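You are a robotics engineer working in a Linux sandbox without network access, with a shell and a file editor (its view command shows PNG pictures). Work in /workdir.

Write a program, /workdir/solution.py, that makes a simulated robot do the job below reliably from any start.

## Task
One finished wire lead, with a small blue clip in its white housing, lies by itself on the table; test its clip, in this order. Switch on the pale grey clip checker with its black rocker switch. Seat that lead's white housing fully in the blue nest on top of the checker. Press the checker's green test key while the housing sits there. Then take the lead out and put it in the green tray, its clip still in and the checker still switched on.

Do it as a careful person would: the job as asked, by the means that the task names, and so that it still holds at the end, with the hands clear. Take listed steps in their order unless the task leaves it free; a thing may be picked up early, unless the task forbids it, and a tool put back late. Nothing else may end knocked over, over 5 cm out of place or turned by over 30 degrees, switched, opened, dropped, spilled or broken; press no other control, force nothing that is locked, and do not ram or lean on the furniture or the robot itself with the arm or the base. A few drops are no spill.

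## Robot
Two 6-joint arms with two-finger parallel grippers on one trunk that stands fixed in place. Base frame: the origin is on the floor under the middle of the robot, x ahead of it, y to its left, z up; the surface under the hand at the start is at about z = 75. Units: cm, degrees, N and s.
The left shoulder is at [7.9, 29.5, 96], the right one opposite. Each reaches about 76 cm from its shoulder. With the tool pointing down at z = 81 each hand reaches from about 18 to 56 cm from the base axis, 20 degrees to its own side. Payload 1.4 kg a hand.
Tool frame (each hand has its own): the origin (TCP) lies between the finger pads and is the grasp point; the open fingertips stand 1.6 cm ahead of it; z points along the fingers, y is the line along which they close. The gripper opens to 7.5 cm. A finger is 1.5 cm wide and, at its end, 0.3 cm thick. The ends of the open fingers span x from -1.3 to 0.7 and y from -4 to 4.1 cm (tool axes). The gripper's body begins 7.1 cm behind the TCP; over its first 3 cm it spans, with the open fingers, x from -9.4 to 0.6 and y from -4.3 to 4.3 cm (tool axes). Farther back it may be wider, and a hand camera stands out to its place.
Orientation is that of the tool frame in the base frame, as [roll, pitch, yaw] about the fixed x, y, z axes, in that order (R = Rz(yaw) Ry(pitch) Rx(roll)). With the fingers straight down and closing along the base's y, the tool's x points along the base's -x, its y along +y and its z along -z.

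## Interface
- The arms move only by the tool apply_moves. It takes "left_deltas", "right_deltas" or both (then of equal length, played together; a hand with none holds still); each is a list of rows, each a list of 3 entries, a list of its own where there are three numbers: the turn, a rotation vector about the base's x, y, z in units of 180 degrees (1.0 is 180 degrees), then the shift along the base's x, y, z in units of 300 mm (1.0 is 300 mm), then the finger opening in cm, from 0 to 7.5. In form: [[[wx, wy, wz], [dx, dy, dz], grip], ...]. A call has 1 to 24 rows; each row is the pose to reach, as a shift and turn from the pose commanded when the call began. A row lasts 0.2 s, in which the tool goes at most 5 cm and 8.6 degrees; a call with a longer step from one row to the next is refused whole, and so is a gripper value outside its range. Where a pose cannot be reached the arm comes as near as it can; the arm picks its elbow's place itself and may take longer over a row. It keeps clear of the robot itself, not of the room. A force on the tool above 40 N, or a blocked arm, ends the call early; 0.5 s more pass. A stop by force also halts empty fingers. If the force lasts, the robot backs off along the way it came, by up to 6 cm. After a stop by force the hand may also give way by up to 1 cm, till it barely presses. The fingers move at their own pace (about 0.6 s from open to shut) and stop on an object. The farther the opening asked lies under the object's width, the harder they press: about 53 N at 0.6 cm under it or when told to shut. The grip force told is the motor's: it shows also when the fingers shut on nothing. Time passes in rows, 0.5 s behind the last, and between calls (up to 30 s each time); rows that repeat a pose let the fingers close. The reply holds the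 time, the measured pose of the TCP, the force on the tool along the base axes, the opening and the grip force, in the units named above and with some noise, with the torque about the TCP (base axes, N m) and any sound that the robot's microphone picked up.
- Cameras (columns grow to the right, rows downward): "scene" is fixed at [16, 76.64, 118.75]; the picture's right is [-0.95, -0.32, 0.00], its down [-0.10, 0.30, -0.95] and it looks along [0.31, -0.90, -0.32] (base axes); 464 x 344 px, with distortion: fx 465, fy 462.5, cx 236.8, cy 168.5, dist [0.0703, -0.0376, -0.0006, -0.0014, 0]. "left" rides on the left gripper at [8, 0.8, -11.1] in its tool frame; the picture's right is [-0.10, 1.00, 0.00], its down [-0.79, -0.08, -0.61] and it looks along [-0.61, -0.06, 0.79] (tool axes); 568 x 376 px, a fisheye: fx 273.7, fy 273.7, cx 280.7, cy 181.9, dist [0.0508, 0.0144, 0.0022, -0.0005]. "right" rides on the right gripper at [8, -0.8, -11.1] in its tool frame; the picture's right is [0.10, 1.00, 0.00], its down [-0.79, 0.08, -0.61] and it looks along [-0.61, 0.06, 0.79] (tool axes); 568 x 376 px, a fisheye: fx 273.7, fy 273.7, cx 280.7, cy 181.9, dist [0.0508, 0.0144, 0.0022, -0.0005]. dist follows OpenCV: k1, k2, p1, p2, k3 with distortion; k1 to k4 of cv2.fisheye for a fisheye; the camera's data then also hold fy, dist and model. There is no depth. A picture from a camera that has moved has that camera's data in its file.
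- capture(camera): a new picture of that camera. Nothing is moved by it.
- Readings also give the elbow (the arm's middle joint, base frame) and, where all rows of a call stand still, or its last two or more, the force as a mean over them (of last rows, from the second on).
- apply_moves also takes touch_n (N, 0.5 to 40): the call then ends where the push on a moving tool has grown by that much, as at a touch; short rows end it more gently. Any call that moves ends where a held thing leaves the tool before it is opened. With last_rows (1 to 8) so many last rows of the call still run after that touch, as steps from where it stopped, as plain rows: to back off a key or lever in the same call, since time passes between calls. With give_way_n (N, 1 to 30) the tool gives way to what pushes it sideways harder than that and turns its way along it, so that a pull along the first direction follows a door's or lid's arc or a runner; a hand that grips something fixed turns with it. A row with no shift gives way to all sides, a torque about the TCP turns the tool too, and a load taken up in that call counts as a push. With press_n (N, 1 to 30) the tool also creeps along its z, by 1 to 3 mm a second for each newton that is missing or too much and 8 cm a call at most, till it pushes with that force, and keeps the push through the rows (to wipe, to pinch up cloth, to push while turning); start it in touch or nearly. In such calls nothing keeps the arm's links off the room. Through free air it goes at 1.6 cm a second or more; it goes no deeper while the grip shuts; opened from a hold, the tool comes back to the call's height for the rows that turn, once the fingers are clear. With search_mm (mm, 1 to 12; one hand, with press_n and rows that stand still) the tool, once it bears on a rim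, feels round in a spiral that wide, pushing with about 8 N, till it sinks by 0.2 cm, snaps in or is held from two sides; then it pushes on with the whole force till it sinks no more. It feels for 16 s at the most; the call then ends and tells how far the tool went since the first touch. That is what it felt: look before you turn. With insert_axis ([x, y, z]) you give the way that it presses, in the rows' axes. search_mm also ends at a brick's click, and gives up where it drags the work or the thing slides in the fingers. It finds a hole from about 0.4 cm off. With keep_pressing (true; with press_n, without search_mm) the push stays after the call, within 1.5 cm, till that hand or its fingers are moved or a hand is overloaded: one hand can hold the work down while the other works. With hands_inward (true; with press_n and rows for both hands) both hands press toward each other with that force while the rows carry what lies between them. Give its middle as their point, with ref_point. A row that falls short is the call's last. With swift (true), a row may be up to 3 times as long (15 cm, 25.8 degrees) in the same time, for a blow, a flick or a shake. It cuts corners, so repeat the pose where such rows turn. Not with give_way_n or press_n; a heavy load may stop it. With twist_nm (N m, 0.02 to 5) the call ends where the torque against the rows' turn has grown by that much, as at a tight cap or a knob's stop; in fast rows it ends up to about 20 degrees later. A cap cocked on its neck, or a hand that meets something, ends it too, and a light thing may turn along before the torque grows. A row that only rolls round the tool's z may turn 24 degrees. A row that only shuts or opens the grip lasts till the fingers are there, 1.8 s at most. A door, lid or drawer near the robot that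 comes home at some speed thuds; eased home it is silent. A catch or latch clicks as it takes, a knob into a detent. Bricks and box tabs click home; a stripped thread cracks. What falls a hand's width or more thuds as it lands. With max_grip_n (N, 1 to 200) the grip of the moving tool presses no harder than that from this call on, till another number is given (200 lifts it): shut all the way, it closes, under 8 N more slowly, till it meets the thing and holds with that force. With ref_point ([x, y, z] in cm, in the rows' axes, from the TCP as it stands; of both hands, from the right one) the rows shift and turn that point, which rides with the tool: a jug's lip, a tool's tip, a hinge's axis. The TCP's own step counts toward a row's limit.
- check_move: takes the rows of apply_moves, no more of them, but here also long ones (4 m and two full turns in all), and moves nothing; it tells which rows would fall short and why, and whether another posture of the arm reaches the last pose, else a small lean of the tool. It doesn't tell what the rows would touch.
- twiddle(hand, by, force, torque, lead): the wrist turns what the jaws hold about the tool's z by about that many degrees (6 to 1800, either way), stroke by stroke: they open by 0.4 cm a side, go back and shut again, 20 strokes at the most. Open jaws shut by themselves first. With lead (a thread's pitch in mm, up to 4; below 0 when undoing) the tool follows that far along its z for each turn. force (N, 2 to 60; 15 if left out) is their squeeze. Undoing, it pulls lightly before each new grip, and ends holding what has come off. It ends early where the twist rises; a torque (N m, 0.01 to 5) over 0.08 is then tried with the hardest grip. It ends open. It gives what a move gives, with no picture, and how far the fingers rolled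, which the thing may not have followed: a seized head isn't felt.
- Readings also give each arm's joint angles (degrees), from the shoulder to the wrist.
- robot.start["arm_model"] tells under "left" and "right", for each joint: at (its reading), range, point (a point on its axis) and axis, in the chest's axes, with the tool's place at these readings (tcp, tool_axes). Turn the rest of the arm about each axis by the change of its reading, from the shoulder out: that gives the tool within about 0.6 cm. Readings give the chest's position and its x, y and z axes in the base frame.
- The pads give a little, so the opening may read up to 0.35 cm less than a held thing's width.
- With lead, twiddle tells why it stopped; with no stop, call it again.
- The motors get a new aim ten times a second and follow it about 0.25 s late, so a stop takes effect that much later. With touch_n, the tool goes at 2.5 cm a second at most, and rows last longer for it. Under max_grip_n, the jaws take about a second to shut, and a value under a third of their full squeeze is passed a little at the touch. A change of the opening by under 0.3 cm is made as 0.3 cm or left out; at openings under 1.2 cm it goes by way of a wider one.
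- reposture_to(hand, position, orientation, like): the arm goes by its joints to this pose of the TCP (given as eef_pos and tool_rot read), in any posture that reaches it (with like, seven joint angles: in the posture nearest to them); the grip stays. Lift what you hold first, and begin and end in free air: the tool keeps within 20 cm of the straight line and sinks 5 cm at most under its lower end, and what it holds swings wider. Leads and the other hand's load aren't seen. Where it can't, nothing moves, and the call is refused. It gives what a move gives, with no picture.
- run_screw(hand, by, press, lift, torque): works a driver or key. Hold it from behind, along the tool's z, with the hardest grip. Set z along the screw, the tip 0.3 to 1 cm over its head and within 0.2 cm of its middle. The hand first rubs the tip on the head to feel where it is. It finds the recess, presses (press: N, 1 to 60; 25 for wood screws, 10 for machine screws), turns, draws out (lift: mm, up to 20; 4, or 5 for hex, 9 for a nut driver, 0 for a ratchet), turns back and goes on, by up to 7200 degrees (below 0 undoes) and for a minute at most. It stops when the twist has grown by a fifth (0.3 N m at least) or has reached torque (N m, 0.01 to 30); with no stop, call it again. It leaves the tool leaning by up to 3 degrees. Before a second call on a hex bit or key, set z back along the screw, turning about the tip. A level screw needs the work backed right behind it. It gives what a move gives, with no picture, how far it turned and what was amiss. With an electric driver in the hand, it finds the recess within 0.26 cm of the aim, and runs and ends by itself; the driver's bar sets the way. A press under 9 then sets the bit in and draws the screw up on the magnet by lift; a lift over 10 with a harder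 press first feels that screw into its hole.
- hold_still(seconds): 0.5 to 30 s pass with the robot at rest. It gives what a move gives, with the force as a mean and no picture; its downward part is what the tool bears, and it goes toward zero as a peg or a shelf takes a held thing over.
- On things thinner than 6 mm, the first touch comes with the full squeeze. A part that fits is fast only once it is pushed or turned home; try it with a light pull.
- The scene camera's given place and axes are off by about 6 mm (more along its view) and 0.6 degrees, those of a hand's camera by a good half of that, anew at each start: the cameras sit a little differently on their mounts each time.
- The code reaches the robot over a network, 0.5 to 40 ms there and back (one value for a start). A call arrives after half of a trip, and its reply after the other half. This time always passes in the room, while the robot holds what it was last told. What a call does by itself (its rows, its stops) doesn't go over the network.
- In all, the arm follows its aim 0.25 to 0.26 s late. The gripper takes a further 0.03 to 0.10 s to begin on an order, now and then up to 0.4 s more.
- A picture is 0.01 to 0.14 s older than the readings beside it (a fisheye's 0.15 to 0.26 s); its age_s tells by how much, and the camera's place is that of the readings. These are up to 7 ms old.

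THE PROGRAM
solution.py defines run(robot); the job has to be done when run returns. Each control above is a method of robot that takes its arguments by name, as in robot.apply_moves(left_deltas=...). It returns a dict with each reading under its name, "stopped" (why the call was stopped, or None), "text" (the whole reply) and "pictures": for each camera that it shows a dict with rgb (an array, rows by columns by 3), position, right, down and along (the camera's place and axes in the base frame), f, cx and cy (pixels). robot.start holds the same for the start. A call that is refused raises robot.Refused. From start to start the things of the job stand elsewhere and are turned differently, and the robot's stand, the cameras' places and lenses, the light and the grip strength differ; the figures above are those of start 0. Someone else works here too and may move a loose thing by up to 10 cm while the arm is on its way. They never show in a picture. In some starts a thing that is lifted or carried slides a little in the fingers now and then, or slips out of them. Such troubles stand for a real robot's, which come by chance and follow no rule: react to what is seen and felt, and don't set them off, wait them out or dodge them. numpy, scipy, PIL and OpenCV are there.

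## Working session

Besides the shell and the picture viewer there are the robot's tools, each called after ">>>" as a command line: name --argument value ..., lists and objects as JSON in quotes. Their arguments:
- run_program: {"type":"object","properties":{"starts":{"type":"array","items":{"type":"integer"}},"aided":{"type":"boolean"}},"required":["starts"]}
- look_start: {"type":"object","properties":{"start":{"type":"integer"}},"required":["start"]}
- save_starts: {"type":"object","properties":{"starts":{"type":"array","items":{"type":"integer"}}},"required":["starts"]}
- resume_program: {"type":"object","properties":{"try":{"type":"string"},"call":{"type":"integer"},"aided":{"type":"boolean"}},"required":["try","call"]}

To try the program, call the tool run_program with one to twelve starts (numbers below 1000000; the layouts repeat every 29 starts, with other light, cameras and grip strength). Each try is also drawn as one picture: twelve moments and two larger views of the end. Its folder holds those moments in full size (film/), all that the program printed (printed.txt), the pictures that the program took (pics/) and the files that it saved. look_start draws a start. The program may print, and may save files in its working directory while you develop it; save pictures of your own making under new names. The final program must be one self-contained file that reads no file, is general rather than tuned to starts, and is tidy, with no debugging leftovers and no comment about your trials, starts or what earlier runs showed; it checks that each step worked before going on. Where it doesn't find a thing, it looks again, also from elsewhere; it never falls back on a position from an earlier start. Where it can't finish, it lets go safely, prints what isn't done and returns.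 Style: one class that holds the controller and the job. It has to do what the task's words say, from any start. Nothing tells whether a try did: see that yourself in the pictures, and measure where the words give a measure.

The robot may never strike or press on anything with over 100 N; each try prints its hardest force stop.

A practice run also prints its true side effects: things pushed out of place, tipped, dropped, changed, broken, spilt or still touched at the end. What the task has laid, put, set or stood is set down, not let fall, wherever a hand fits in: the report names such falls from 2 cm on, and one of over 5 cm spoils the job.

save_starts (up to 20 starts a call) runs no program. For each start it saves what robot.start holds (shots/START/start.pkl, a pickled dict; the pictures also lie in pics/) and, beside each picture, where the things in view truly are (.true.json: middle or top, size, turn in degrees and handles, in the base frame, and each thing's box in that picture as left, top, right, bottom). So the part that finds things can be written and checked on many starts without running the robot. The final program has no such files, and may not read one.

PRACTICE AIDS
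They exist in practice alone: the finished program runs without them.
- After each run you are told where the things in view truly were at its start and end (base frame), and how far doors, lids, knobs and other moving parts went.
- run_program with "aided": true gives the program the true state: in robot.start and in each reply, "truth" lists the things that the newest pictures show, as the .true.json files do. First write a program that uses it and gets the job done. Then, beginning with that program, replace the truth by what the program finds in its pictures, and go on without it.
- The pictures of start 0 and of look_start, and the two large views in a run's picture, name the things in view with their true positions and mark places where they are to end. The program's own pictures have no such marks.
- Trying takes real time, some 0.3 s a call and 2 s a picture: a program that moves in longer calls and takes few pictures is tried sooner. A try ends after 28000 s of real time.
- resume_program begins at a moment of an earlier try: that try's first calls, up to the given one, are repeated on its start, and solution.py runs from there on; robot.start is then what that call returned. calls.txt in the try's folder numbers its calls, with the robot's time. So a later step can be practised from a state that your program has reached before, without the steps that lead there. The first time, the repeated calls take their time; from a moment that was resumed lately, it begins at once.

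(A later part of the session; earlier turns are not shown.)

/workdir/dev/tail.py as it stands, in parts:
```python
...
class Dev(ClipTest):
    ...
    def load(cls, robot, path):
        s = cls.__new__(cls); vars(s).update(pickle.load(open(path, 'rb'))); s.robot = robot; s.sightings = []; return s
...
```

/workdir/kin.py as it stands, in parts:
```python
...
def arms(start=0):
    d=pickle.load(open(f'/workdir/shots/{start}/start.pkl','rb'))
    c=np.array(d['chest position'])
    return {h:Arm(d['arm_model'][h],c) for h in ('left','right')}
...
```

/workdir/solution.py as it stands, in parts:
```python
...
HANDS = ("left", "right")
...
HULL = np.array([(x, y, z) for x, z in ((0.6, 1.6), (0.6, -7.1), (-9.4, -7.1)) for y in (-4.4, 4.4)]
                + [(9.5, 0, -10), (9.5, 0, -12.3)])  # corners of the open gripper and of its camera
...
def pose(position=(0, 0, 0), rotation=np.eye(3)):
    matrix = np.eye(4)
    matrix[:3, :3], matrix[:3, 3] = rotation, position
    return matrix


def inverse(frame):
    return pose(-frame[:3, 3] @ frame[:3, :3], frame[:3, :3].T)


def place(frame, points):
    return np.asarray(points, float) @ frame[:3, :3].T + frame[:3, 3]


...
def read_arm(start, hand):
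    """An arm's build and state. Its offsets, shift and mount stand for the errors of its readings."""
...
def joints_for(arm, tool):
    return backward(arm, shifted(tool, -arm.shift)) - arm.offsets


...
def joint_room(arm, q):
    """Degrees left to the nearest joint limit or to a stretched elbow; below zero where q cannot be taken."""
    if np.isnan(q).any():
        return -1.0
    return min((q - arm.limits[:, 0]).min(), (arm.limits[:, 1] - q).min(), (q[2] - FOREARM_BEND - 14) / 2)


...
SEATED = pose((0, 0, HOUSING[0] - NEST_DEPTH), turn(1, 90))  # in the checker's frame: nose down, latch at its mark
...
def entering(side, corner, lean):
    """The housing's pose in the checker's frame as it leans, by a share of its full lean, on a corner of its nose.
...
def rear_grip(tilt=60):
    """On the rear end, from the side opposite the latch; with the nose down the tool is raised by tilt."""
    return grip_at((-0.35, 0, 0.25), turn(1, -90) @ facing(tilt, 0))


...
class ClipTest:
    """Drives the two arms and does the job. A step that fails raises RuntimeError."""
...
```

```bash
cd /workdir && cat dev/job.py
```

```text
# ---------------------------------------------------------------- the job

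class ClipTest:
    """Drives the two arms and does the job. A step that fails raises RuntimeError."""

    def __init__(self, robot):
        self.robot = robot
        self.arms = [read_arm(robot.start, hand) for hand in HANDS]
        self.checker = self.tray = self.lead = None  # where each was last seen
        self.sightings, self.lit = [], set()
        self.surveyed = self.seated = self.tested = self.in_tray = False
        for arm in self.arms:
            self.learn_mount(read_view(robot.start["pictures"][arm.name], arm))

    # ------------------------------------------------------------ controller

    def tool(self, arm):
        return tool_pose(arm, arm.q)

    def other(self, arm):
        return self.arms[arm is self.arms[0]]

    def room(self, arm, *tools):
        return min(joint_room(arm, joints_for(arm, tool)) for tool in tools)

    def reach(self, arm, tool):
        q = joints_for(arm, tool)
        if joint_room(arm, q) < 1:
            raise RuntimeError(f"the {arm.name} arm cannot reach")
        return q

    def send(self, arm, aims):
        """Plays joint aims, one a row."""
        arm.parked = False
        for at in range(0, len(aims), 24):
            start, part = forward(arm, arm.aim), aims[at:at + 24]
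            rows = [[(Rotation.from_matrix(tool[:3, :3] @ start[:3, :3].T).as_rotvec() / np.pi).tolist(),
                     ((tool[:3, 3] - start[:3, 3]) / 30).tolist(), arm.grip] for tool in (forward(arm, q) for q in part)]
            reply = self.robot.apply_moves(**{arm.name + "_deltas": rows})
            for each in self.arms:
                each.q, each.opening = read_joints(each, reply), reply[each.name + "_gripper_width"]
            arm.aim = arm.q if reply["stopped"] else part[-1]
            for each in self.arms:
                if each.held is not None and each.opening < HOUSING[1]:
                    self.lead, each.held = self.tool(each) @ each.held, None
                    raise RuntimeError("the lead slipped out of the fingers")
            if reply["stopped"]:
                raise RuntimeError(reply["stopped"])

    def follow(self, arm, goals, loads=np.zeros((1, 6)), hold=0):
        """Takes the joints through goals; each aim leads its goal by the friction that holds the joint back."""
        before = np.array([arm.q] * 3 + goals)[:-3]
        aims = list(goals + PLAY * np.tanh((goals - before) / 0.15) + loads)
        arm.load = loads[-1]
        self.send(arm, aims + aims[-1:] * hold)

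    def slide(self, arm, tool, step=1.2):
        """Moves the tool along a straight line, slowing toward its end."""
        start = self.tool(arm)
        way = difference(start, tool)
        count = int(1.3 * np.sqrt(np.linalg.norm(way / (1, 1, 1, 3, 3, 3)) / step) ** 1.6 * 1.6) + 1
        shares = np.sin(np.pi / 2 * np.arange(1, count + 1) / count)
        self.follow(arm, [self.reach(arm, nudged(start, way * share)) for share in shares])

    def settle(self, arm, tool, within):
        """Works the joints through their friction until the fingertips are at their place."""
        for _ in range(8):
            miss = difference(self.tool(arm) @ pose(FINGERTIP), tool @ pose(FINGERTIP))
            if np.linalg.norm(miss[:3]) < within and np.linalg.norm(miss[3:]) < 1:
                return
            self.slide(arm, tool)

    def push(self, arm, point, *stages):
        """Goes through stages: a pose, the force that a point of the tool is to exert there, and a number of rows.

        The joints are soft, so each is aimed past its goal by as much as that force bends it."""
        goals, loads = [arm.q], [arm.load]
        for tool, force, rows in stages:
            goal = self.reach(arm, tool)
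            load = np.degrees(force @ np.degrees(jacobian(arm, goal, point)[:3]) / STIFFNESS)
            goals += list(np.linspace(goals[-1], goal, rows + 1)[1:])
            loads += list(np.linspace(loads[-1], load, rows + 1)[1:])
        self.follow(arm, goals[1:], np.array(loads[1:]))

    def route(self, arm, start, end, splits=2):
        """Joint goals from one free pose to another, by a way that doesn't sag toward the table."""
        tools = [tool_pose(arm, q) for q in np.linspace(start, end, 41)]
        heights = np.array([lowest(tool) for tool in tools])
        sag = min(heights[0], heights[-1], TABLE + 12) - heights.min()
        if sag > 1 and splits:
            via = joints_for(arm, shifted(tools[heights.argmin()], (sag + 2) * Z))
            if joint_room(arm, via) > 1:
                return self.route(arm, start, via, splits - 1) + self.route(arm, via, end, splits - 1)
        steps = np.array([difference(a, b) for a, b in zip(tools, tools[1:])])
        count = int(40 * max(np.linalg.norm(steps[:, :3], axis=1).max() / 3.3, np.linalg.norm(steps[:, 3:], axis=1).max() / 6)) + 3
        even = np.arange(1, count + 1) / count
        return list(start + (even / 2 + (1 - np.cos(np.pi * even)) / 4)[:, None] * (end - start))

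    def travel(self, arm, tool):
        self.follow(arm, self.route(arm, arm.q, self.reach(arm, tool)), hold=1)

    def go(self, arm, tool):
        """Travels to a pose once the other arm is out of the way."""
        self.park(self.other(arm))
        self.travel(arm, tool)

    def park(self, arm):
        if not arm.parked:
            self.travel(arm, pose(arm.base + (22, 2 * arm.side, 2), facing(0, 0)))
            arm.parked = True

    def back_off(self, arm, distance):
        self.slide(arm, self.tool(arm) @ pose(-distance * Z))

    def set_grip(self, arm, opening):
        if arm.grip != opening:
            arm.grip = opening
            self.send(arm, [arm.aim] * 3)

    def grasp(self, arm, housing):
        """Shuts the fingers on a housing whose pose is known."""
        held = centred(inverse(self.tool(arm)) @ housing)
        self.set_grip(arm, 0.0)
        if abs(arm.opening - 2 * HOUSING[1]) > 0.4:
            self.set_grip(arm, AJAR)
            raise RuntimeError("the fingers missed the housing")
        arm.held = held

    def release(self, arm):
        self.lead, arm.held = self.tool(arm) @ arm.held, None
        self.set_grip(arm, AJAR)

    def look(self, arm):
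        view = read_view(self.robot.capture(camera=arm.name)["pictures"][arm.name], arm)
        self.learn_mount(view)
        return view

    # ------------------------------------------------------------ finding things

    def learn_mount(self, view):
        arm = view.arm
        if arm.mount_share < 0.85 and view.opening > 6:
            mount, share = fit_mount(view, arm.mount)
            if share > max(arm.mount_share, 0.5):
                arm.mount, arm.mount_share = mount, share

    def search(self, name, find, arm, near=None):
        """Looks at one place after another, the last known one first, until find gives something."""
        start = arm.base if near is None else near[:3, 3]
        places = sorted(SEARCH_PLACES, key=lambda point: np.linalg.norm(point - start[:2]))
        for point in ([] if near is None else [start]) + places:
            point = np.array([*point[:2], TABLE])
            views = [(each, viewpoint(each, point, 32, slant, heading(point - each.base) / 2))
                     for each in (arm, self.other(arm)) for slant in (10, 20, 35, 50)]
            for each, tool in [view for view in views if self.room(*view) > 8][:1]:
                self.go(each, tool)
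                found = find(self.look(each))
                if found is not None:
                    return found
        raise RuntimeError(f"the {name} is not to be seen")

    def sight_checker(self, view, rough=True):
        """Looks for the checker where it was last, then all over the picture."""
        fit = None if self.checker is None else fit_checker(view, self.checker, self.lit, rough)
        fit = fit or first(fit_checker(view, spot, self.lit, True) for spot in spot_checker(view, TABLE_AREA))
        if fit:
            self.checker = camera_pose(view) @ fit.pose
        return fit

    def check_checker(self, arm):
        """Sights the checker anew from where the arm is; gives the picture."""
        view, before = self.look(arm), self.checker
        if not self.sight_checker(view, rough=False):
            self.back_off(arm, 5)
            self.search("checker", self.sight_checker, arm, before)
            raise RuntimeError("the checker was lost from view")
        if np.linalg.norm(self.checker[:3, 3] - before[:3, 3]) > 1.5:
            raise RuntimeError("the checker has moved")
        return view

    def sight_lead(self, view):
        spots = list(spot_housings(view, TABLE_AREA, TABLE + 0.6))
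        if self.lead is not None:
            spots.sort(key=lambda spot: np.linalg.norm(spot[:3, 3] - self.lead[:3, 3]))
        return first(fit_lying_housing(view, level(spot, TABLE + HOUSING[2])) for spot in spots)

    def sight_held(self, arm, guess):
        """The pose of a housing that stands out against a gripper."""
        view = self.look(arm)
        to_camera = inverse(camera_pose(view))
        start = camera_pose(view) @ match_outline(view, to_camera @ guess, housing_outline, 16, masked=False)
        fit = fit_outline([(view, to_camera, housing_outline)], start, [0.5] * 3 + [1.5] * 3, (3, 2, 1.5), guess, masked=False)
        if fit.share < 0.4:
            raise RuntimeError("the housing is not to be seen in the fingers")
        return fit.pose

    def calibrate(self, arm, count=5):
        """Sees the checker from postures that differ widely and finds the errors of the arm's readings."""
        target = place(self.checker, KEY_TOP / 2)
        tools = [viewpoint(arm, target, distance, slant, heading(target - arm.base) + yaw, roll)
                 for distance, slant, yaw, roll in product((22, 30, 40), (30, 45, 60), (-35, 0, 35), (-60, 0, 60))]
        postures = [joints_for(arm, tool) for tool in tools if lowest(tool) > TABLE + 11
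                    and place(inverse(self.checker) @ tool, HULL)[:, 0].max() < 3]
        postures = np.array([q for q in postures if joint_room(arm, q) > 10])
        taken = [postures.mean(0)]
        for _ in range(2 * count):
            q = postures[np.linalg.norm(postures[:, None] - taken, axis=2).min(1).argmax()]
            taken.append(q)
            self.go(arm, tool_pose(arm, q))
            view = self.look(arm)
            fit = self.sight_checker(view)
            if fit:
                self.sightings.append((view, fit))
                self.solve_calibration()
            if sum(view.arm is arm for view, _ in self.sightings) >= count:
                return
        raise RuntimeError("the checker is not seen well enough")

    def solve_calibration(self):
        spread = np.r_[np.tile([2, 2, 2, 2, 2, 4, 0.5, 0.5, 0.5], 2)]

        def misses(values):
            for arm, own in zip(self.arms, values[:18].reshape(2, 9)):
                arm.offsets, arm.shift = own[:6], own[6:]
            self.checker = pose((*values[18:20], TABLE + NEST_HEIGHT), turn(2, values[20]))
            return np.concatenate([values[:18] / spread] + [
                difference(self.checker, camera_pose(view) @ fit.pose) / np.sqrt(np.diag(fit.covariance) + np.repeat((0.01, 0.06), 3))
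                for view, fit in self.sightings])

        start = np.r_[np.zeros(18), self.checker[:2, 3], heading(self.checker[:3, 0])]
        return misses(least_squares(misses, start, loss="soft_l1", f_scale=2).x)

    # ------------------------------------------------------------ planning

    def can_seat(self, arm, held):
        tools = [self.checker @ housing @ inverse(held) for housing in (SEATED, entering(arm.side, np.full(3, 0.4), 1))]
        return self.room(arm, *tools) > 5 and place(tools[0], HULL[2:])[:, 2].min() > TABLE + 2.8

    def laying(self, arm, held):
        """The tool's pose in the tray's frame at which the arm lets the lead go; None if it cannot."""
        tools = (housing @ inverse(held) for housing in layings())
        return first(tool for tool in tools if clears_tray(tool)
                     and self.room(arm, self.tray @ tool, shifted(self.tray @ tool, 7 * Z)) > 6)

    def holder(self):
        """The arm that is to work at the nest: if possible one that can also reach the tray."""
        held = inverse(rear_grip())
        return max(self.arms, key=lambda arm: (self.can_seat(arm, held), -np.linalg.norm(self.tray[:3, 3] - arm.base)))

    def picking(self):
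        """The arm and the grip with which to pick the lead up."""
        arm = self.holder()
        grips = [nose_grip(tilt) for tilt in (10, 20, 30, 40)] + [reversed_nose_grip(tilt) for tilt in (15, 30, 40)]
        for arm, grip in product((arm, self.other(arm)) if self.tested else (self.other(arm), arm), grips):
            if self.room(arm, self.lead @ grip, shifted(self.lead @ grip, 8 * Z)) > 8:
                return arm, grip
        raise RuntimeError("the lead lies out of reach")

    def meeting_place(self, giver, taker, grip):
        """A pose of the housing in free air at which both arms have room."""
        def room(housing):
            tools = {giver.name: housing @ inverse(giver.held), taker.name: housing @ grip}
            if min(place(housing, WIRE_END)[2], *map(lowest, tools.values())) < TABLE + 9:
                return -1
            return min(min(self.room(arm, tools[arm.name], tools[arm.name] @ pose(-9 * Z)),
                           2 * arm.side * place(tools[arm.name], -WRIST_TO_TCP)[1]) for arm in self.arms)

        return max((pose((x, 0, TABLE + 16), turn(2, yaw) @ turn(1, pitch) @ turn(0, roll)) for x, yaw, pitch, roll
                    in product((36, 42), range(0, 360, 30), (0, 30, 50, 70), range(0, 360, 20))), key=room)

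    # ------------------------------------------------------------ steps

    def survey(self):
        left, right = self.arms
        self.sightings = []
        self.search("checker", self.sight_checker, left)
        self.calibrate(left)
        self.tray = self.search("green tray", find_tray, left)
        self.calibrate(right)
        self.surveyed = True

    def press(self, arm, spot, force):
        """Presses a spot of the checker with the shut fingertips and reads the lamps."""
        options = [(each, grip_at(spot, facing(tilt, -each.side * yaw)))
                   for each in (arm, self.other(arm)) for tilt in (48, 55, 62) for yaw in (0, 15)]
        arm, grip = max(options, key=lambda option: min(self.room(option[0], self.checker @ option[1]), 12))

        def above(height, back=0):
            return self.checker @ shifted(grip, (-back, 0, height))

        self.go(arm, above(6, 4))
        self.check_checker(arm)
        self.set_grip(arm, 0.0)
        self.slide(arm, above(2.2))
        self.check_checker(arm)
        self.settle(arm, above(0.7), 0.15)
        self.push(arm, FINGERTIP, (above(-0.1), 0 * Z, 3), (above(-0.3), -force * Z, 3), (above(-0.3), -force * Z, 3),
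                  (above(-0.1), 0 * Z, 2), (above(1.5), 0 * Z, 2))
        self.slide(arm, above(6, 4))
        self.lit = lit_lamps(self.check_checker(arm), self.checker)

    def switch_on(self):
        self.press(self.arms[1], ROCKER_AT + (0, -0.65, 0.67), 4)
        if "power" not in self.lit:
            raise RuntimeError("the power lamp stays dark")

    def pick_up(self):
        arm = self.holder()
        self.lead = self.search("lead", self.sight_lead, arm if self.tested else self.other(arm), self.lead)
        self.in_tray = self.tested and self.lies_in_tray()
        if self.in_tray:
            return
        arm, grip = self.picking()

        def sight(height):
            lead = fit_lying_housing(self.look(arm), level(self.lead, height + HOUSING[2]))
            if lead is None:
                raise RuntimeError("the lead is no longer where it was")
            self.lead = lead

        self.go(arm, shifted(self.lead @ grip, 6 * Z))
        self.set_grip(arm, AJAR)
        sight(TABLE)
        self.slide(arm, shifted(self.lead @ grip, 2 * Z))
        sight(TABLE)
        for _ in range(3):
            self.settle(arm, shifted(self.lead @ grip, 0.6 * Z), 0.15)
            self.push(arm, FINGERTIP, (shifted(self.lead @ grip, -0.3 * Z), -0.5 * Z, 4), (shifted(self.lead @ grip, -0.3 * Z), -1.5 * Z, 2))
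            sight(place(self.tool(arm), FINGERTIP)[2])
            miss = place(inverse(self.lead) @ self.tool(arm), FINGERTIP) - place(grip, FINGERTIP)
            if abs(miss[0]) < 0.2 and abs(miss[1]) < 0.4:
                break
        self.grasp(arm, self.lead)
        self.slide(arm, shifted(self.lead @ grip, 8 * Z))

    def hand_over(self, giver):
        taker = self.other(giver)
        grip = rear_grip() if inverse(giver.held)[2, 3] > 0 else reversed_nose_grip(15)
        self.go(giver, self.meeting_place(giver, taker, grip) @ inverse(giver.held))
        housing = expected = self.tool(giver) @ giver.held
        self.set_grip(taker, AJAR)
        self.travel(taker, housing @ grip @ pose(-9 * Z))
        for back in (4, 1.5):
            self.slide(taker, housing @ grip @ pose(-back * Z))
            housing = self.sight_held(taker, pose(housing[:3, 3], expected[:3, :3]))
        self.settle(taker, housing @ grip, 0.12)
        self.grasp(taker, housing)
        self.release(giver)
        self.back_off(giver, 8)
        taker.held = centred(inverse(self.tool(taker)) @ self.sight_held(taker, self.tool(taker) @ taker.held))

    def seat(self, arm):
        """Leans the housing on a corner of its nose, feels that into a corner of the mouth, then rights it."""
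        signs = np.array([1, arm.side, 1])

        def tool(corner, lean):
            return self.checker @ entering(arm.side, np.array(corner), lean) @ inverse(arm.held)

        def push(*stages):
            self.push(arm, place(arm.held, NOSE), *[(tool(corner, lean), self.checker[:3, :3] @ (signs * force), rows)
                                                    for corner, lean, force, rows in stages])
            return signs * place(inverse(self.checker) @ self.tool(arm) @ arm.held, signs * HOUSING) - (*MOUTH, 0)

        self.go(arm, tool((-2, -0.25, 6), 1))
        self.check_checker(arm)
        self.slide(arm, tool((-0.6, -0.25, 1.8), 1))
        self.check_checker(arm)
        self.settle(arm, tool((-0.6, -0.25, 0.5), 1), 0.13)
        x, y, z = push(((-0.6, -0.25, -0.2), 1, (0, 0, 0), 3), ((-0.6, -0.25, -0.2), 1, (0, 0, -1), 1),
                       ((0.4, -0.25, -0.3), 1, (0.5, 0, -1.5), 7))
        x, y, z = push(((x, y, z), 1, (0.3, 0, -1.5), 1), ((x, 0.25, z - 0.2), 1, (0.3, 2.5, -1.5), 5),
                       ((x, 0.15, z - 0.5), 0, (0.5, 1.5, -2), 6))
        if z < -0.7:
            home = (x - 0.05, np.clip(y, -0.1, 0), -NEST_DEPTH)
            x, y, z = push((home, 0, (0, 0, -3), 3), (home, 0, (0, 0, -6), 3), (home, 0, (0, 0, -6), 1), (home, 0, (0, 0, -0.5), 2))
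        if z > 0.4 - NEST_DEPTH:
            push(((x, y, z), 0, (0, 0, 0), 2), ((x, y, 2), 0, (0, 0, 0), 5))
            raise RuntimeError("the housing did not enter the nest")
        self.release(arm)
        self.seated = True
        self.back_off(arm, 7)

    def test(self):
        self.press(self.holder(), KEY_TOP, 6)
        self.tested = "pass" in self.lit
        if not self.tested:
            self.take_out()
            raise RuntimeError("the pass lamp stays dark")

    def take_out(self):
        arm, grip = self.holder(), SEATED @ rear_grip() @ pose((-0.1, 0, -0.05))
        self.go(arm, self.checker @ shifted(grip, (-5, 0, 5)))
        self.set_grip(arm, AJAR)
        self.check_checker(arm)
        self.slide(arm, self.checker @ shifted(grip, (-1.5, 0, 2.5)))
        self.check_checker(arm)
        self.slide(arm, self.checker @ shifted(grip, 0.7 * Z))
        self.settle(arm, self.checker @ grip, 0.15)
        self.seated = False
        self.grasp(arm, self.checker @ SEATED)
        self.slide(arm, shifted(self.tool(arm), 2.5 * Z), 0.5)
        self.slide(arm, shifted(self.tool(arm), (-2, 0, 5)))

    def lies_in_tray(self):
        return np.all(abs(place(inverse(self.tray), self.lead[:3, 3])[:2]) < TRAY[:2] - TRAY_WALL)

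    def put_in_tray(self, arm):
        self.tray = self.search("green tray", find_tray, arm, self.tray)
        grip = self.laying(arm, arm.held)
        if grip is None:
            return self.hand_over(arm)

        def sight():
            tray = fit_tray(self.look(arm), self.tray)
            if tray is None:
                raise RuntimeError("the green tray is no longer where it was")
            self.tray = tray

        self.go(arm, shifted(self.tray @ grip, 7 * Z))
        sight()
        self.slide(arm, shifted(self.tray @ grip, 3.5 * Z))
        sight()
        self.settle(arm, shifted(self.tray @ grip, 0.8 * Z), 0.3)
        down = shifted(self.tray @ grip, -0.2 * Z)
        self.push(arm, place(arm.held, NOSE), (down, 0 * Z, 4), (down, -1 * Z, 2))
        self.release(arm)
        self.slide(arm, shifted(self.tool(arm), 8 * Z))

    def advance(self):
        """Takes the step that the state of the job calls for."""
        arm = first(arm for arm in self.arms if arm.held is not None)
        if not self.surveyed:
            self.survey()
        elif "power" not in self.lit and arm is None:
            self.switch_on()
        elif self.seated:
            self.take_out() if self.tested else self.test()
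        elif arm is None:
            self.pick_up()
        elif self.tested:
            self.put_in_tray(arm)
        elif self.can_seat(arm, arm.held):
            self.seat(arm)
        else:
            self.hand_over(arm)

    def withdraw(self):
        for arm in self.arms:
            if not arm.parked:
                self.back_off(arm, 5)

    def run(self):
        for _ in range(30):
            try:
                self.advance()
            except RuntimeError as trouble:
                print("Trying again:", trouble)
                self.withdraw()
            if self.in_tray:
                break
        for arm in self.arms:
            self.park(arm)
```

```bash
cd /workdir && cat dev/tail.py dev/full.py build.py dev/t_plan.py
```

```text
# ================================================================ dev only
import sys, pickle, time, traceback, os
np.set_printoptions(precision=2, suppress=True, linewidth=220)
class Tee:
    def __init__(s): s.f = open('log.txt', 'w')
    def write(s, t): s.f.write(t); s.f.flush()
    def flush(s): pass
class Rec:
    """records all calls"""
    def __init__(s, robot):
        s.r = robot; s.start = robot.start; s.Refused = robot.Refused; s.n = 0; s.npic = 0; s.f = open('rec.pkl', 'wb'); s.truth = {}; s.last = dict(robot.start)
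        s.keep('start', {}, robot.start)
    def keep(s, name, kw, rep):
        d = dict(rep); d.pop('arm_model', None) if name != 'start' else 0
        d['pictures'] = {k: {**p, 'rgb': cv2.imencode('.png', np.asarray(p['rgb']))[1]} for k, p in rep.get('pictures', {}).items()}
        pickle.dump((name, kw, d), s.f); s.f.flush(); s.last.update(rep)
        for t in rep.get('truth') or []: s.truth[t['name']] = t
    def __getattr__(s, name):
        def call(**kw):
            rep = getattr(s.r, name)(**kw); s.n += 1; s.keep(name, kw, rep)
            if rep.get('stopped'): print('STOPPED', s.n, rep['text'])
            return rep
        return call
FITS = []
def _overlay(v, in_camera, edges, masked, label, size=150):
    e, p, n = draw_outline(v, in_camera, edges, masked)
    if not len(p): p = v.middle[None]
    c = (p.min(0) + p.max(0)) / 2; w = max((p.max(0) - p.min(0)).max() * 1.2 + 25, 60); z = 2 * size / w
    M = np.array([[z, 0, size - c[0] * z], [0, z, size - c[1] * z]])
    o = cv2.warpAffine(((v.linear / np.percentile(v.linear, 99.7)).clip(0, 1) ** (1 / 2.4) * 255).astype(np.uint8), M, (2 * size, 2 * size), flags=cv2.INTER_CUBIC)
    for a in p * z + M[:, 2]: cv2.circle(o, tuple((a * 16).astype(int)), 16, (255, 0, 255), -1, cv2.LINE_AA, 4)
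    cv2.putText(o, label, (3, 14), 0, 0.45, (255, 255, 0), 1)
    return o
_fit_outline = fit_outline
def fit_outline(sights, guess, spread, reaches, prior=None, masked=True):
    fit = _fit_outline(sights, guess, spread, reaches, prior, masked)
    for v, to_camera, shape in sights:
        ic = to_camera @ fit.pose
        os.makedirs('fits', exist_ok=True)
        cv2.imwrite(f'fits/{len(FITS):03d}.png', _overlay(v, ic, shape(inverse(ic)[:3, 3]), masked, f'{len(FITS)} c{getattr(v, "call", 0)} {v.arm.name[0]} {fit.share:.2f}')[..., ::-1]); FITS.append(1)
    return fit
def P(T): return f'{T[:3, 3]} {Rotation.from_matrix(T[:3, :3]).as_euler("xyz", degrees=True).round(1)}'
class Dev(ClipTest):
    def log(s, *a): print(f'[{s.robot.n} {s.robot.last["clock"]:.0f}s f{len(FITS)}]', *a)
    def look(s, arm):
        v = super().look(arm); v.call = s.robot.n; return v
    def advance(s):
        s.save(f'{s.robot.n + s.base:03d}', quiet=True); return super().advance()
    base = 0
    def true(s, name):
        t = s.robot.truth.get(name); return t and (t.get('centre', t.get('top')), t.get('yaw'), t.get('tilt'), t.get('now'))
    def save(s, tag, quiet=False):
        st = {k: v for k, v in vars(s).items() if k not in ('robot', 'sightings')}
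        pickle.dump(st, open(f'state_{tag}.pkl', 'wb')); quiet or s.log('SAVED', tag)
    @classmethod
    def load(cls, robot, path):
        s = cls.__new__(cls); vars(s).update(pickle.load(open(path, 'rb'))); s.robot = robot; s.sightings = []; return s
def _wrap(name):
    f = getattr(ClipTest, name)
    def g(s, *a, **k):
        r = f(s, *a, **k); note(s, name, a, r); return r
    setattr(Dev, name, g)
def note(s, name, a, r):
    arm = a[0] if a and hasattr(a[0], 'q') else None; lead = s.true('finished wire lead') or ''
    if name == 'settle': s.log('  settled', (s.tool(arm) @ pose(FINGERTIP))[:3, 3] - (a[1] @ pose(FINGERTIP))[:3, 3])
    elif name == 'push':
        at = place(inverse(s.checker) @ s.tool(arm), a[1]); s.log('  pushed', at if abs(at[:2]).max() < 7 else place(s.tool(arm), a[1]), s.robot.last[arm.name + '_ft_force'])
    elif name == 'check_checker': s.log('  checker', P(s.checker))
    elif name == 'sight_held': s.log('  held', difference(a[1], r), lead)
    elif name == 'search': s.log('  found', a[0], P(r) if isinstance(r, np.ndarray) else '')
    elif name == 'grasp': s.log('  grasped', arm.name, arm.opening, place(inverse(arm.held), FINGERTIP), lead)
    elif name in ('laying', 'meeting_place'): s.log('  ' + name, r is not None and P(r))
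    elif name == 'picking': s.log('  picking', r[0].name, P(r[1]))
    elif name == 'calibrate': s.log('  calibrated', arm.name, arm.offsets, arm.shift, arm.mount[:3, 3], round(arm.mount_share, 2), abs(s.solve_calibration()[18:]).max().round(1))
    else: s.log(name.upper(), s.lit, lead)
for _n in 'settle push check_checker sight_held search grasp laying meeting_place picking calibrate survey switch_on pick_up hand_over seat test take_out put_in_tray withdraw'.split(): _wrap(_n)
def run(robot):
    out = sys.stdout; sys.stdout = Tee(); t = time.time()
    try: experiment(Rec(robot))
    except Exception:
        traceback.print_exc(file=sys.stdout); print(traceback.format_exc()[-400:], file=out)
    print('real time', round(time.time() - t)); sys.stdout = out
def experiment(robot):
    j = Dev(robot); j.run(); j.log('END', j.in_tray)
import sys
parts=['dev/core.py','dev/job.py']+(['dev/tail.py',sys.argv[1]] if len(sys.argv)>1 else ['dev/end.py'])
open('/workdir/solution.py','w').write(''.join(open('/workdir/'+p).read() for p in parts))
compile(open('/workdir/solution.py').read(),'s','exec')
import sys,pickle,time; sys.path.insert(0,'/workdir'); import os; os.chdir('/tmp')
from solution import *
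lay=pickle.load(open('/workdir/dev/layouts.pkl','rb'))
for s,(c,t,yaw) in enumerate(lay):
    st=pickle.load(open(f'/workdir/shots/{s}/start.pkl','rb'))
    j=ClipTest.__new__(ClipTest); j.arms=[read_arm(st,h) for h in HANDS]; j.tested=False
    j.checker=pose(c+(23.5,7.7,5.3)); j.tray=pose(t,turn(2,yaw)); j.lead=pose(c)
    h=j.holder(); g,grip=j.picking(); g.held=inverse(grip); t0=time.time()
    M=j.meeting_place(g,h,rear_grip()); t1=time.time(); T=j.laying(h,inverse(rear_grip())); t2=time.time()
    H=T is not None and T@inverse(rear_grip())
    print(s,h.name,j.can_seat(h,inverse(rear_grip())),g.name,P(grip)[-18:],P(M),round(j.room(g,M@grip)),round(j.room(h,M@rear_grip())),T is not None and (P(H),place(H,WIRE_END)),round(t1-t0,1),round(t2-t1,1))
    if T is None:
        h.held=inverse(rear_grip()); M=j.meeting_place(h,g,reversed_nose_grip(15)); T=j.laying(g,inverse(reversed_nose_grip(15))); print('   back',P(M),j.room(h,M@rear_grip()),j.room(g,M@reversed_nose_grip(15)),P(T@inverse(reversed_nose_grip(15))))
```

```bash
cd /workdir && sed -n 338,360p dev/core.py; ls runs; python3 -c "
import pickle
lay=pickle.load(open('dev/layouts.pkl','rb'))
for s,l in enumerate(lay): print(s,l)
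"; cat shots/0/pics/*scene.true.json | head -c 2500
```

```text
        parts += [edge_outline(eye, front, outer, inside, mix, 3, (0.35, 0.65)),
                  edge_outline(eye, front, back, inside, mix, 4, (0.3, 0.8)),
                  edge_outline(eye, back, (TIP_BACK - 1.32, y, 0.1), inside, mix, 6, (0.2, 1.0)),
                  edge_outline(eye, outer, (TIP_FRONT + 0.05, y + side * 0.747, -1.2), inside, mix, 8, (0.15, 0.9))]
    return np.vstack(parts)


def draw_outline(view, in_camera, edges, masked):
    """The edges of an outline that are in the picture, with their pixels and their outward directions there."""
    pixels = project(view, place(in_camera, edges[:, :3]))
    normals = unit(project(view, place(in_camera, edges[:, :3] + 0.02 * edges[:, 3:6])) - pixels)
    keep = in_picture(view, pixels)
    if masked and len(edges):
        keep &= sample(gripper_mask(view), pixels[None], cv2.INTER_NEAREST)[0] == 0
    return edges[keep], pixels[keep], normals[keep]


def match_outline(view, guess, shape, reach, depths=(0,), yaws=(0,), masked=True):
    """Slides an outline over the picture; gives the thing's pose in the camera where the contrast fits best."""
    best, stride = (-np.inf, guess), 1 if reach <= 12 else 2
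    shifts = np.array(list(product(range(-reach, reach + 1, stride), repeat=2)))
    for depth, yaw in product(depths, yaws):
        trial = shifted(guess, depth * unit(guess[:3, 3])) @ pose(rotation=turn(2, yaw))
003_start2
004_start2
005_start17
006_start17
007_start17
007_start46
008_start17
009_start17
010_start17
011_start17
012_start17
013_start17
014_start17
015_start17
016_start17
0 (array([39.2, -3. , 75.4]), [63.0, 17.2, 76.4], 17.0)
1 (array([ 34.2, -13. ,  75.4]), [56.1, 10.9, 76.3], 156.0)
2 (array([39.2, -8. , 75.4]), [47.1, 14.4, 76.3], 27.0)
3 (array([ 44.2, -13. ,  75.4]), [67.6, 10.5, 76.4], -66.0)
4 (array([39.2, -8. , 75.4]), [40.7, 18.4, 76.3], -15.0)
5 (array([44.2, -8. , 75.4]), [56.6, 15.0, 76.3], 127.0)
6 (array([39.2, -8. , 75.4]), [38.1, 11.1, 76.3], 103.0)
7 (array([39.2, -8. , 75.4]), [37.7, 15.7, 76.3], -110.0)
8 (array([39.2, -3. , 75.4]), [49.8, 17.6, 76.3], -168.0)
9 (array([39.2, -8. , 75.4]), [52.6, 9.2, 76.3], 176.0)
10 (array([44.2, -8. , 75.4]), [48.0, 17.0, 76.3], 32.0)
11 (array([44.2, -8. , 75.4]), [50.2, 14.5, 76.3], -89.0)
12 (array([39.2, -8. , 75.4]), [48.4, 12.8, 76.3], 1.0)
13 (array([ 39.2, -13. ,  75.4]), [45.8, 6.0, 76.3], 165.0)
14 (array([39.2, -8. , 75.4]), [38.7, 16.3, 76.3], 16.0)
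15 (array([34.2, -8. , 75.4]), [55.3, 12.0, 76.4], -22.0)
16 (array([39.2, -8. , 75.4]), [41.9, 13.8, 76.3], 139.0)
17 (array([34.2, -8. , 75.4]), [49.7, 15.4, 76.3], -127.0)
18 (array([44.2, -3. , 75.4]), [56.6, 20.7, 76.3], -179.0)
19 (array([34.2, -8. , 75.4]), [56.0, 15.0, 76.3], -100.0)
20 (array([39.2, -8. , 75.4]), [42.2, 21.0, 76.3], -103.0)
21 (array([ 39.2, -13. ,  75.4]), [63.5, 7.2, 76.4], -167.0)
22 (array([39.2, -3. , 75.4]), [58.6, 16.9, 76.3], -24.0)
23 (array([34.2, -8. , 75.4]), [40.9, 13.4, 76.3], 151.0)
24 (array([44.2, -8. , 75.4]), [59.3, 13.6, 76.3], -155.0)
25 (array([34.2, -3. , 75.4]), [48.1, 19.9, 76.3], 40.0)
26 (array([44.2, -3. , 75.4]), [55.9, 19.9, 76.3], 132.0)
27 (array([44.2, -8. , 75.4]), [53.8, 16.5, 76.3], 39.0)
28 (array([39.2, -8. , 75.4]), [53.7, 9.0, 76.3], -2.0)
{"time_s": 0.0, "things": [{"name": "checker power switch", "centre": [58.8, 5.3, 79.1], "moves": "turns", "axis": [1.0, 0.0, 0.0], "pivot": [58.8, 5.3, 79.0], "now": -12.0, "shut_open": [-12.0, 12.0], "box": [140, 221, 152, 230]}, {"name": "finished wire lead", "centre": [39.2, -3.0, 75.4], "size": [1.1, 0.8, 2.4], "yaw": -90.0, "tilt": 90, "foot_top_z": [75.0, 75.8], "box": [249, 236, 322, 260]}, {"name": "checker nest", "top": [62.7, 4.7, 79.4], "size": [1.2, 0.9], "yaw": -90.0}, {"name": "checker test key", "centre": [58.8, 1.5, 79.4], "moves": "slides", "axis": [0.0, 0.0, -1.0], "now": -0.0, "shut_open": [0.0, 0.3], "box": [152, 213, 160, 221]}, {"name": "pass tray", "centre": [63.0, 17.2, 76.4], "size": [16.6, 8.5, 2.6], "yaw": 17.0, "tilt": 1, "foot_top_z": [75.0, 77.8], "box": [33, 246, 144, 286]}, {"name": "rework tray", "centre": [50.3, -2.7, 76.3], "size": [16.6, 8.5, 2.6], "yaw": -90.0, "tilt": 0, "foot_top_z": [75.0, 77.6], "box": [167, 205, 235, 255]}, {"name":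 "flexible wire lead", "centre": [57.5, 36.0, 78.3], "size": [1.1, 0.8, 2.4], "yaw": 122.0, "tilt": 93, "foot_top_z": [77.7, 78.8], "box": [-3, 323, 49, 342]}, {"name": "parts scale tare button", "centre": [48.9, -26.4, 76.9], "handles": [[48.9, -26.4, 77.1]], "moves": "slides", "axis": [0.0, 0.0, -1.0], "now": -0.0, "shut_open": [0.0, 0.2]}, {"name": "flexible wire lead", "centre": [60.1, 36.0, 77.5], "size": [1.1, 0.8, 2.4], "yaw": 135.0, "tilt": 89, "foot_top_z": [77.0, 78.1], "box": [-2, 324, 32, 339]}, {"name": "banded lead hank", "centre": [61.1, 39.2, 76.9], "size": [15.6, 21.9, 3.8], "yaw": -90.0, "tilt": 0, "foot_top_z": [75.0, 78.8], "box": [-4, 320, 74, 347]}, {"name": "parts scale", "centre": [57.5, -20.9, 75.9], "size": [17.0, 22.0, 1.8], "yaw": -90.0, "tilt": 0, "foot_top_z": [75.0, 76.8], "box": [151, 177, 256, 211]}, {"name": "clip checker", "centre": [61.5, 1.5, 77.8], "size": [13.0, 10.0, 5.7], "yaw": -90.0, "tilt": 0, "foot_top_z": [75.0, 80.7], "box": [104, 203, 180, 252]}, {"name": "flexible wire lead", "centre": [54.1, 48.7, 75.4], "size": [1.1, 0.8, 2.4], "yaw": 80.0, "tilt": 90, "foot_top_z": [75.0, 75.8]}]}
```

View /workdir/start0/pics/000_scene.png

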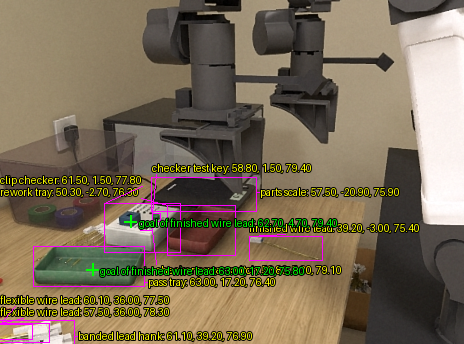

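```bash
cd /workdir && cat > /tmp/t1.py <<'E'
import sys,pickle,time; sys.path.insert(0,'/workdir'); import os; os.chdir('/tmp')
from solution import *
st=pickle.load(open('/workdir/shots/0/start.pkl','rb'))
j=ClipTest.__new__(ClipTest); j.arms=[read_arm(st,h) for h in HANDS]
print(j.arms[0].limits)
for nest in [(67.7,4.7),(67.7,-0.3),(67.7,-5.3),(62.7,-5.3),(57.7,-5.3),(57.7,4.7)]:
    j.checker=pose((*nest,80.7))
    for arm in j.arms:
        for tilt in (60,64,68):
            held=inverse(rear_grip(tilt))
            out=[]
            for H in (SEATED, entering(arm.side,np.array([0,0,0.]),1), entering(arm.side,np.array([-0.6,-0.25,1.8]),1),entering(arm.side,np.array([0.4,-0.25,-0.3]),1)):
                T=j.checker@H@inverse(held); q=joints_for(arm,T); out.append((round(q[2]) if q[2]==q[2] else None,round(joint_room(arm,q),1),round(place(T,HULL[2:])[:,2].min()-75,1)))
            print(nest,arm.name,tilt,out)
E
python3 /tmp/t1.py
```

```text
[[-148.  173.]
 [ -88.  118.]
 [   2.  175.]
 [ -88.   88.]
 [   2.  178.]
 [-118.  118.]]
(67.7, 4.7) left 60 [(64, np.float64(18.3), np.float64(4.0)), (57, np.float64(14.4), np.float64(7.2)), (58, np.float64(14.9), np.float64(9.0)), (54, np.float64(13.0), np.float64(6.9))]
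(67.7, 4.7) left 64 [(70, np.float64(21.1), np.float64(3.0)), (64, np.float64(18.0), np.float64(6.2)), (65, np.float64(18.5), np.float64(8.0)), (61, np.float64(16.8), np.float64(5.9))]
(67.7, 4.7) left 68 [(74, np.float64(23.3), np.float64(2.0)), (69, np.float64(20.9), np.float64(5.2)), (71, np.float64(21.5), np.float64(7.0)), (67, np.float64(19.8), np.float64(4.9))]
(67.7, 4.7) right 60 [(None, -1.0, np.float64(4.0)), (None, -1.0, np.float64(7.2)), (None, -1.0, np.float64(9.0)), (None, -1.0, np.float64(6.9))]
(67.7, 4.7) right 64 [(36, np.float64(3.9), np.float64(3.0)), (22, np.float64(-3.1), np.float64(6.2)), (26, np.float64(-1.1), np.float64(8.0)), (None, -1.0, np.float64(5.9))]
(67.7, 4.7) right 68 [(45, np.float64(8.6), np.float64(2.0)), (39, np.float64(5.4), np.float64(5.2)), (40, np.float64(6.3), np.float64(7.0)), (33, np.float64(2.8), np.float64(4.9))]
(67.7, -0.3) left 60 [(49, np.float64(10.4), np.float64(4.0)), (39, np.float64(5.6), np.float64(7.2)), (41, np.float64(6.4), np.float64(9.0)), (34, np.float64(3.2), np.float64(6.9))]
(67.7, -0.3) left 64 [(56, np.float64(14.2), np.float64(3.0)), (49, np.float64(10.8), np.float64(6.2)), (51, np.float64(11.5), np.float64(8.0)), (46, np.float64(9.1), np.float64(5.9))]
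(67.7, -0.3) left 68 [(62, np.float64(17.0), np.float64(2.0)), (57, np.float64(14.5), np.float64(5.2)), (58, np.float64(15.2), np.float64(7.0)), (54, np.float64(13.1), np.float64(4.9))]
(67.7, -0.3) right 60 [(51, np.float64(11.6), np.float64(4.0)), (42, np.float64(7.1), np.float64(7.2)), (43, np.float64(7.8), np.float64(9.0)), (38, np.float64(4.9), np.float64(6.9))]
(67.7, -0.3) right 64 [(58, np.float64(15.2), np.float64(3.0)), (52, np.float64(11.9), np.float64(6.2)), (53, np.float64(12.5), np.float64(8.0)), (48, np.float64(10.3), np.float64(5.9))]
(67.7, -0.3) right 68 [(64, np.float64(17.9), np.float64(2.0)), (59, np.float64(15.4), np.float64(5.2)), (60, np.float64(16.1), np.float64(7.0)), (56, np.float64(14.1), np.float64(4.9))]
(67.7, -5.3) left 60 [(None, -1.0, np.float64(4.0)), (None, -1.0, np.float64(7.2)), (None, -1.0, np.float64(9.0)), (None, -1.0, np.float64(6.9))]
(67.7, -5.3) left 64 [(31, np.float64(1.5), np.float64(3.0)), (None, -1.0, np.float64(6.2)), (None, -1.0, np.float64(8.0)), (None, -1.0, np.float64(5.9))]
(67.7, -5.3) left 68 [(42, np.float64(7.0), np.float64(2.0)), (35, np.float64(3.4), np.float64(5.2)), (37, np.float64(4.5), np.float64(7.0)), (28, np.float64(0.2), np.float64(4.9))]
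(67.7, -5.3) right 60 [(66, np.float64(19.0), np.float64(4.0)), (58, np.float64(15.1), np.float64(7.2)), (59, np.float64(15.7), np.float64(9.0)), (55, np.float64(13.8), np.float64(6.9))]
(67.7, -5.3) right 64 [(71, np.float64(21.7), np.float64(3.0)), (65, np.float64(18.6), np.float64(6.2)), (66, np.float64(19.2), np.float64(8.0)), (63, np.float64(17.5), np.float64(5.9))]
(67.7, -5.3) right 68 [(76, np.float64(24.0), np.float64(2.0)), (71, np.float64(21.5), np.float64(5.2)), (72, np.float64(22.1), np.float64(7.0)), (69, np.float64(20.4), np.float64(4.9))]
(62.7, -5.3) left 60 [(55, np.float64(13.8), np.float64(4.0)), (51, np.float64(11.4), np.float64(7.2)), (51, np.float64(11.6), np.float64(9.0)), (47, np.float64(9.8), np.float64(6.9))]
(62.7, -5.3) left 64 [(62, np.float64(16.9), np.float64(3.0)), (58, np.float64(15.1), np.float64(6.2)), (58, np.float64(15.4), np.float64(8.0)), (55, np.float64(13.7), np.float64(5.9))]
(62.7, -5.3) left 68 [(67, np.float64(19.4), np.float64(2.0)), (64, np.float64(18.0), np.float64(5.2)), (64, np.float64(18.4), np.float64(7.0)), (61, np.float64(16.8), np.float64(4.9))]
(62.7, -5.3) right 60 [(85, np.float64(28.5), np.float64(4.0)), (80, np.float64(25.9), np.float64(7.2)), (80, np.float64(26.2), np.float64(9.0)), (78, np.float64(25.0), np.float64(6.9))]
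(62.7, -5.3) right 64 [(89, np.float64(30.6), np.float64(3.0)), (85, np.float64(28.4), np.float64(6.2)), (85, np.float64(28.7), np.float64(8.0)), (83, np.float64(27.5), np.float64(5.9))]
(62.7, -5.3) right 68 [(92, np.float64(32.3), np.float64(2.0)), (89, np.float64(30.6), np.float64(5.2)), (90, np.float64(31.0), np.float64(7.0)), (87, np.float64(29.7), np.float64(4.9))]
(57.7, -5.3) left 60 [(74, np.float64(23.2), np.float64(4.0)), (72, np.float64(22.0), np.float64(7.2)), (72, np.float64(22.0), np.float64(9.0)), (70, np.float64(21.0), np.float64(6.9))]
(57.7, -5.3) left 64 [(79, np.float64(25.5), np.float64(3.0)), (77, np.float64(24.5), np.float64(6.2)), (77, np.float64(24.6), np.float64(8.0)), (75, np.float64(23.6), np.float64(5.9))]
(57.7, -5.3) left 68 [(83, np.float64(27.4), np.float64(2.0)), (81, np.float64(26.6), np.float64(5.2)), (81, np.float64(26.8), np.float64(7.0)), (79, np.float64(25.7), np.float64(4.9))]
(57.7, -5.3) right 60 [(100, np.float64(35.9), np.float64(4.0)), (96, np.float64(33.9), np.float64(7.2)), (96, np.float64(34.1), np.float64(9.0)), (94, np.float64(33.2), np.float64(6.9))]
(57.7, -5.3) right 64 [(103, np.float64(37.7), np.float64(3.0)), (100, np.float64(36.0), np.float64(6.2)), (100, np.float64(36.2), np.float64(8.0)), (98, np.float64(35.3), np.float64(5.9))]
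(57.7, -5.3) right 68 [(106, np.float64(39.2), np.float64(2.0)), (103, np.float64(37.8), np.float64(5.2)), (104, np.float64(38.1), np.float64(7.0)), (102, np.float64(37.1), np.float64(4.9))]
(57.7, 4.7) left 60 [(98, np.float64(35.3), np.float64(4.0)), (95, np.float64(33.4), np.float64(7.2)), (95, np.float64(33.5), np.float64(9.0)), (93, np.float64(32.7), np.float64(6.9))]
(57.7, 4.7) left 64 [(102, np.float64(37.1), np.float64(3.0)), (99, np.float64(35.5), np.float64(6.2)), (99, np.float64(35.7), np.float64(8.0)), (97, np.float64(34.8), np.float64(5.9))]
(57.7, 4.7) left 68 [(105, np.float64(38.7), np.float64(2.0)), (102, np.float64(37.3), np.float64(5.2)), (103, np.float64(37.6), np.float64(7.0)), (101, np.float64(36.6), np.float64(4.9))]
(57.7, 4.7) right 60 [(76, np.float64(24.2), np.float64(4.0)), (74, np.float64(22.9), np.float64(7.2)), (74, np.float64(22.9), np.float64(9.0)), (72, np.float64(22.0), np.float64(6.9))]
(57.7, 4.7) right 64 [(80, np.float64(26.4), np.float64(3.0)), (78, np.float64(25.3), np.float64(6.2)), (79, np.float64(25.4), np.float64(8.0)), (77, np.float64(24.4), np.float64(5.9))]
(57.7, 4.7) right 68 [(84, np.float64(28.2), np.float64(2.0)), (83, np.float64(27.4), np.float64(5.2)), (83, np.float64(27.6), np.float64(7.0)), (81, np.float64(26.5), np.float64(4.9))]
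```

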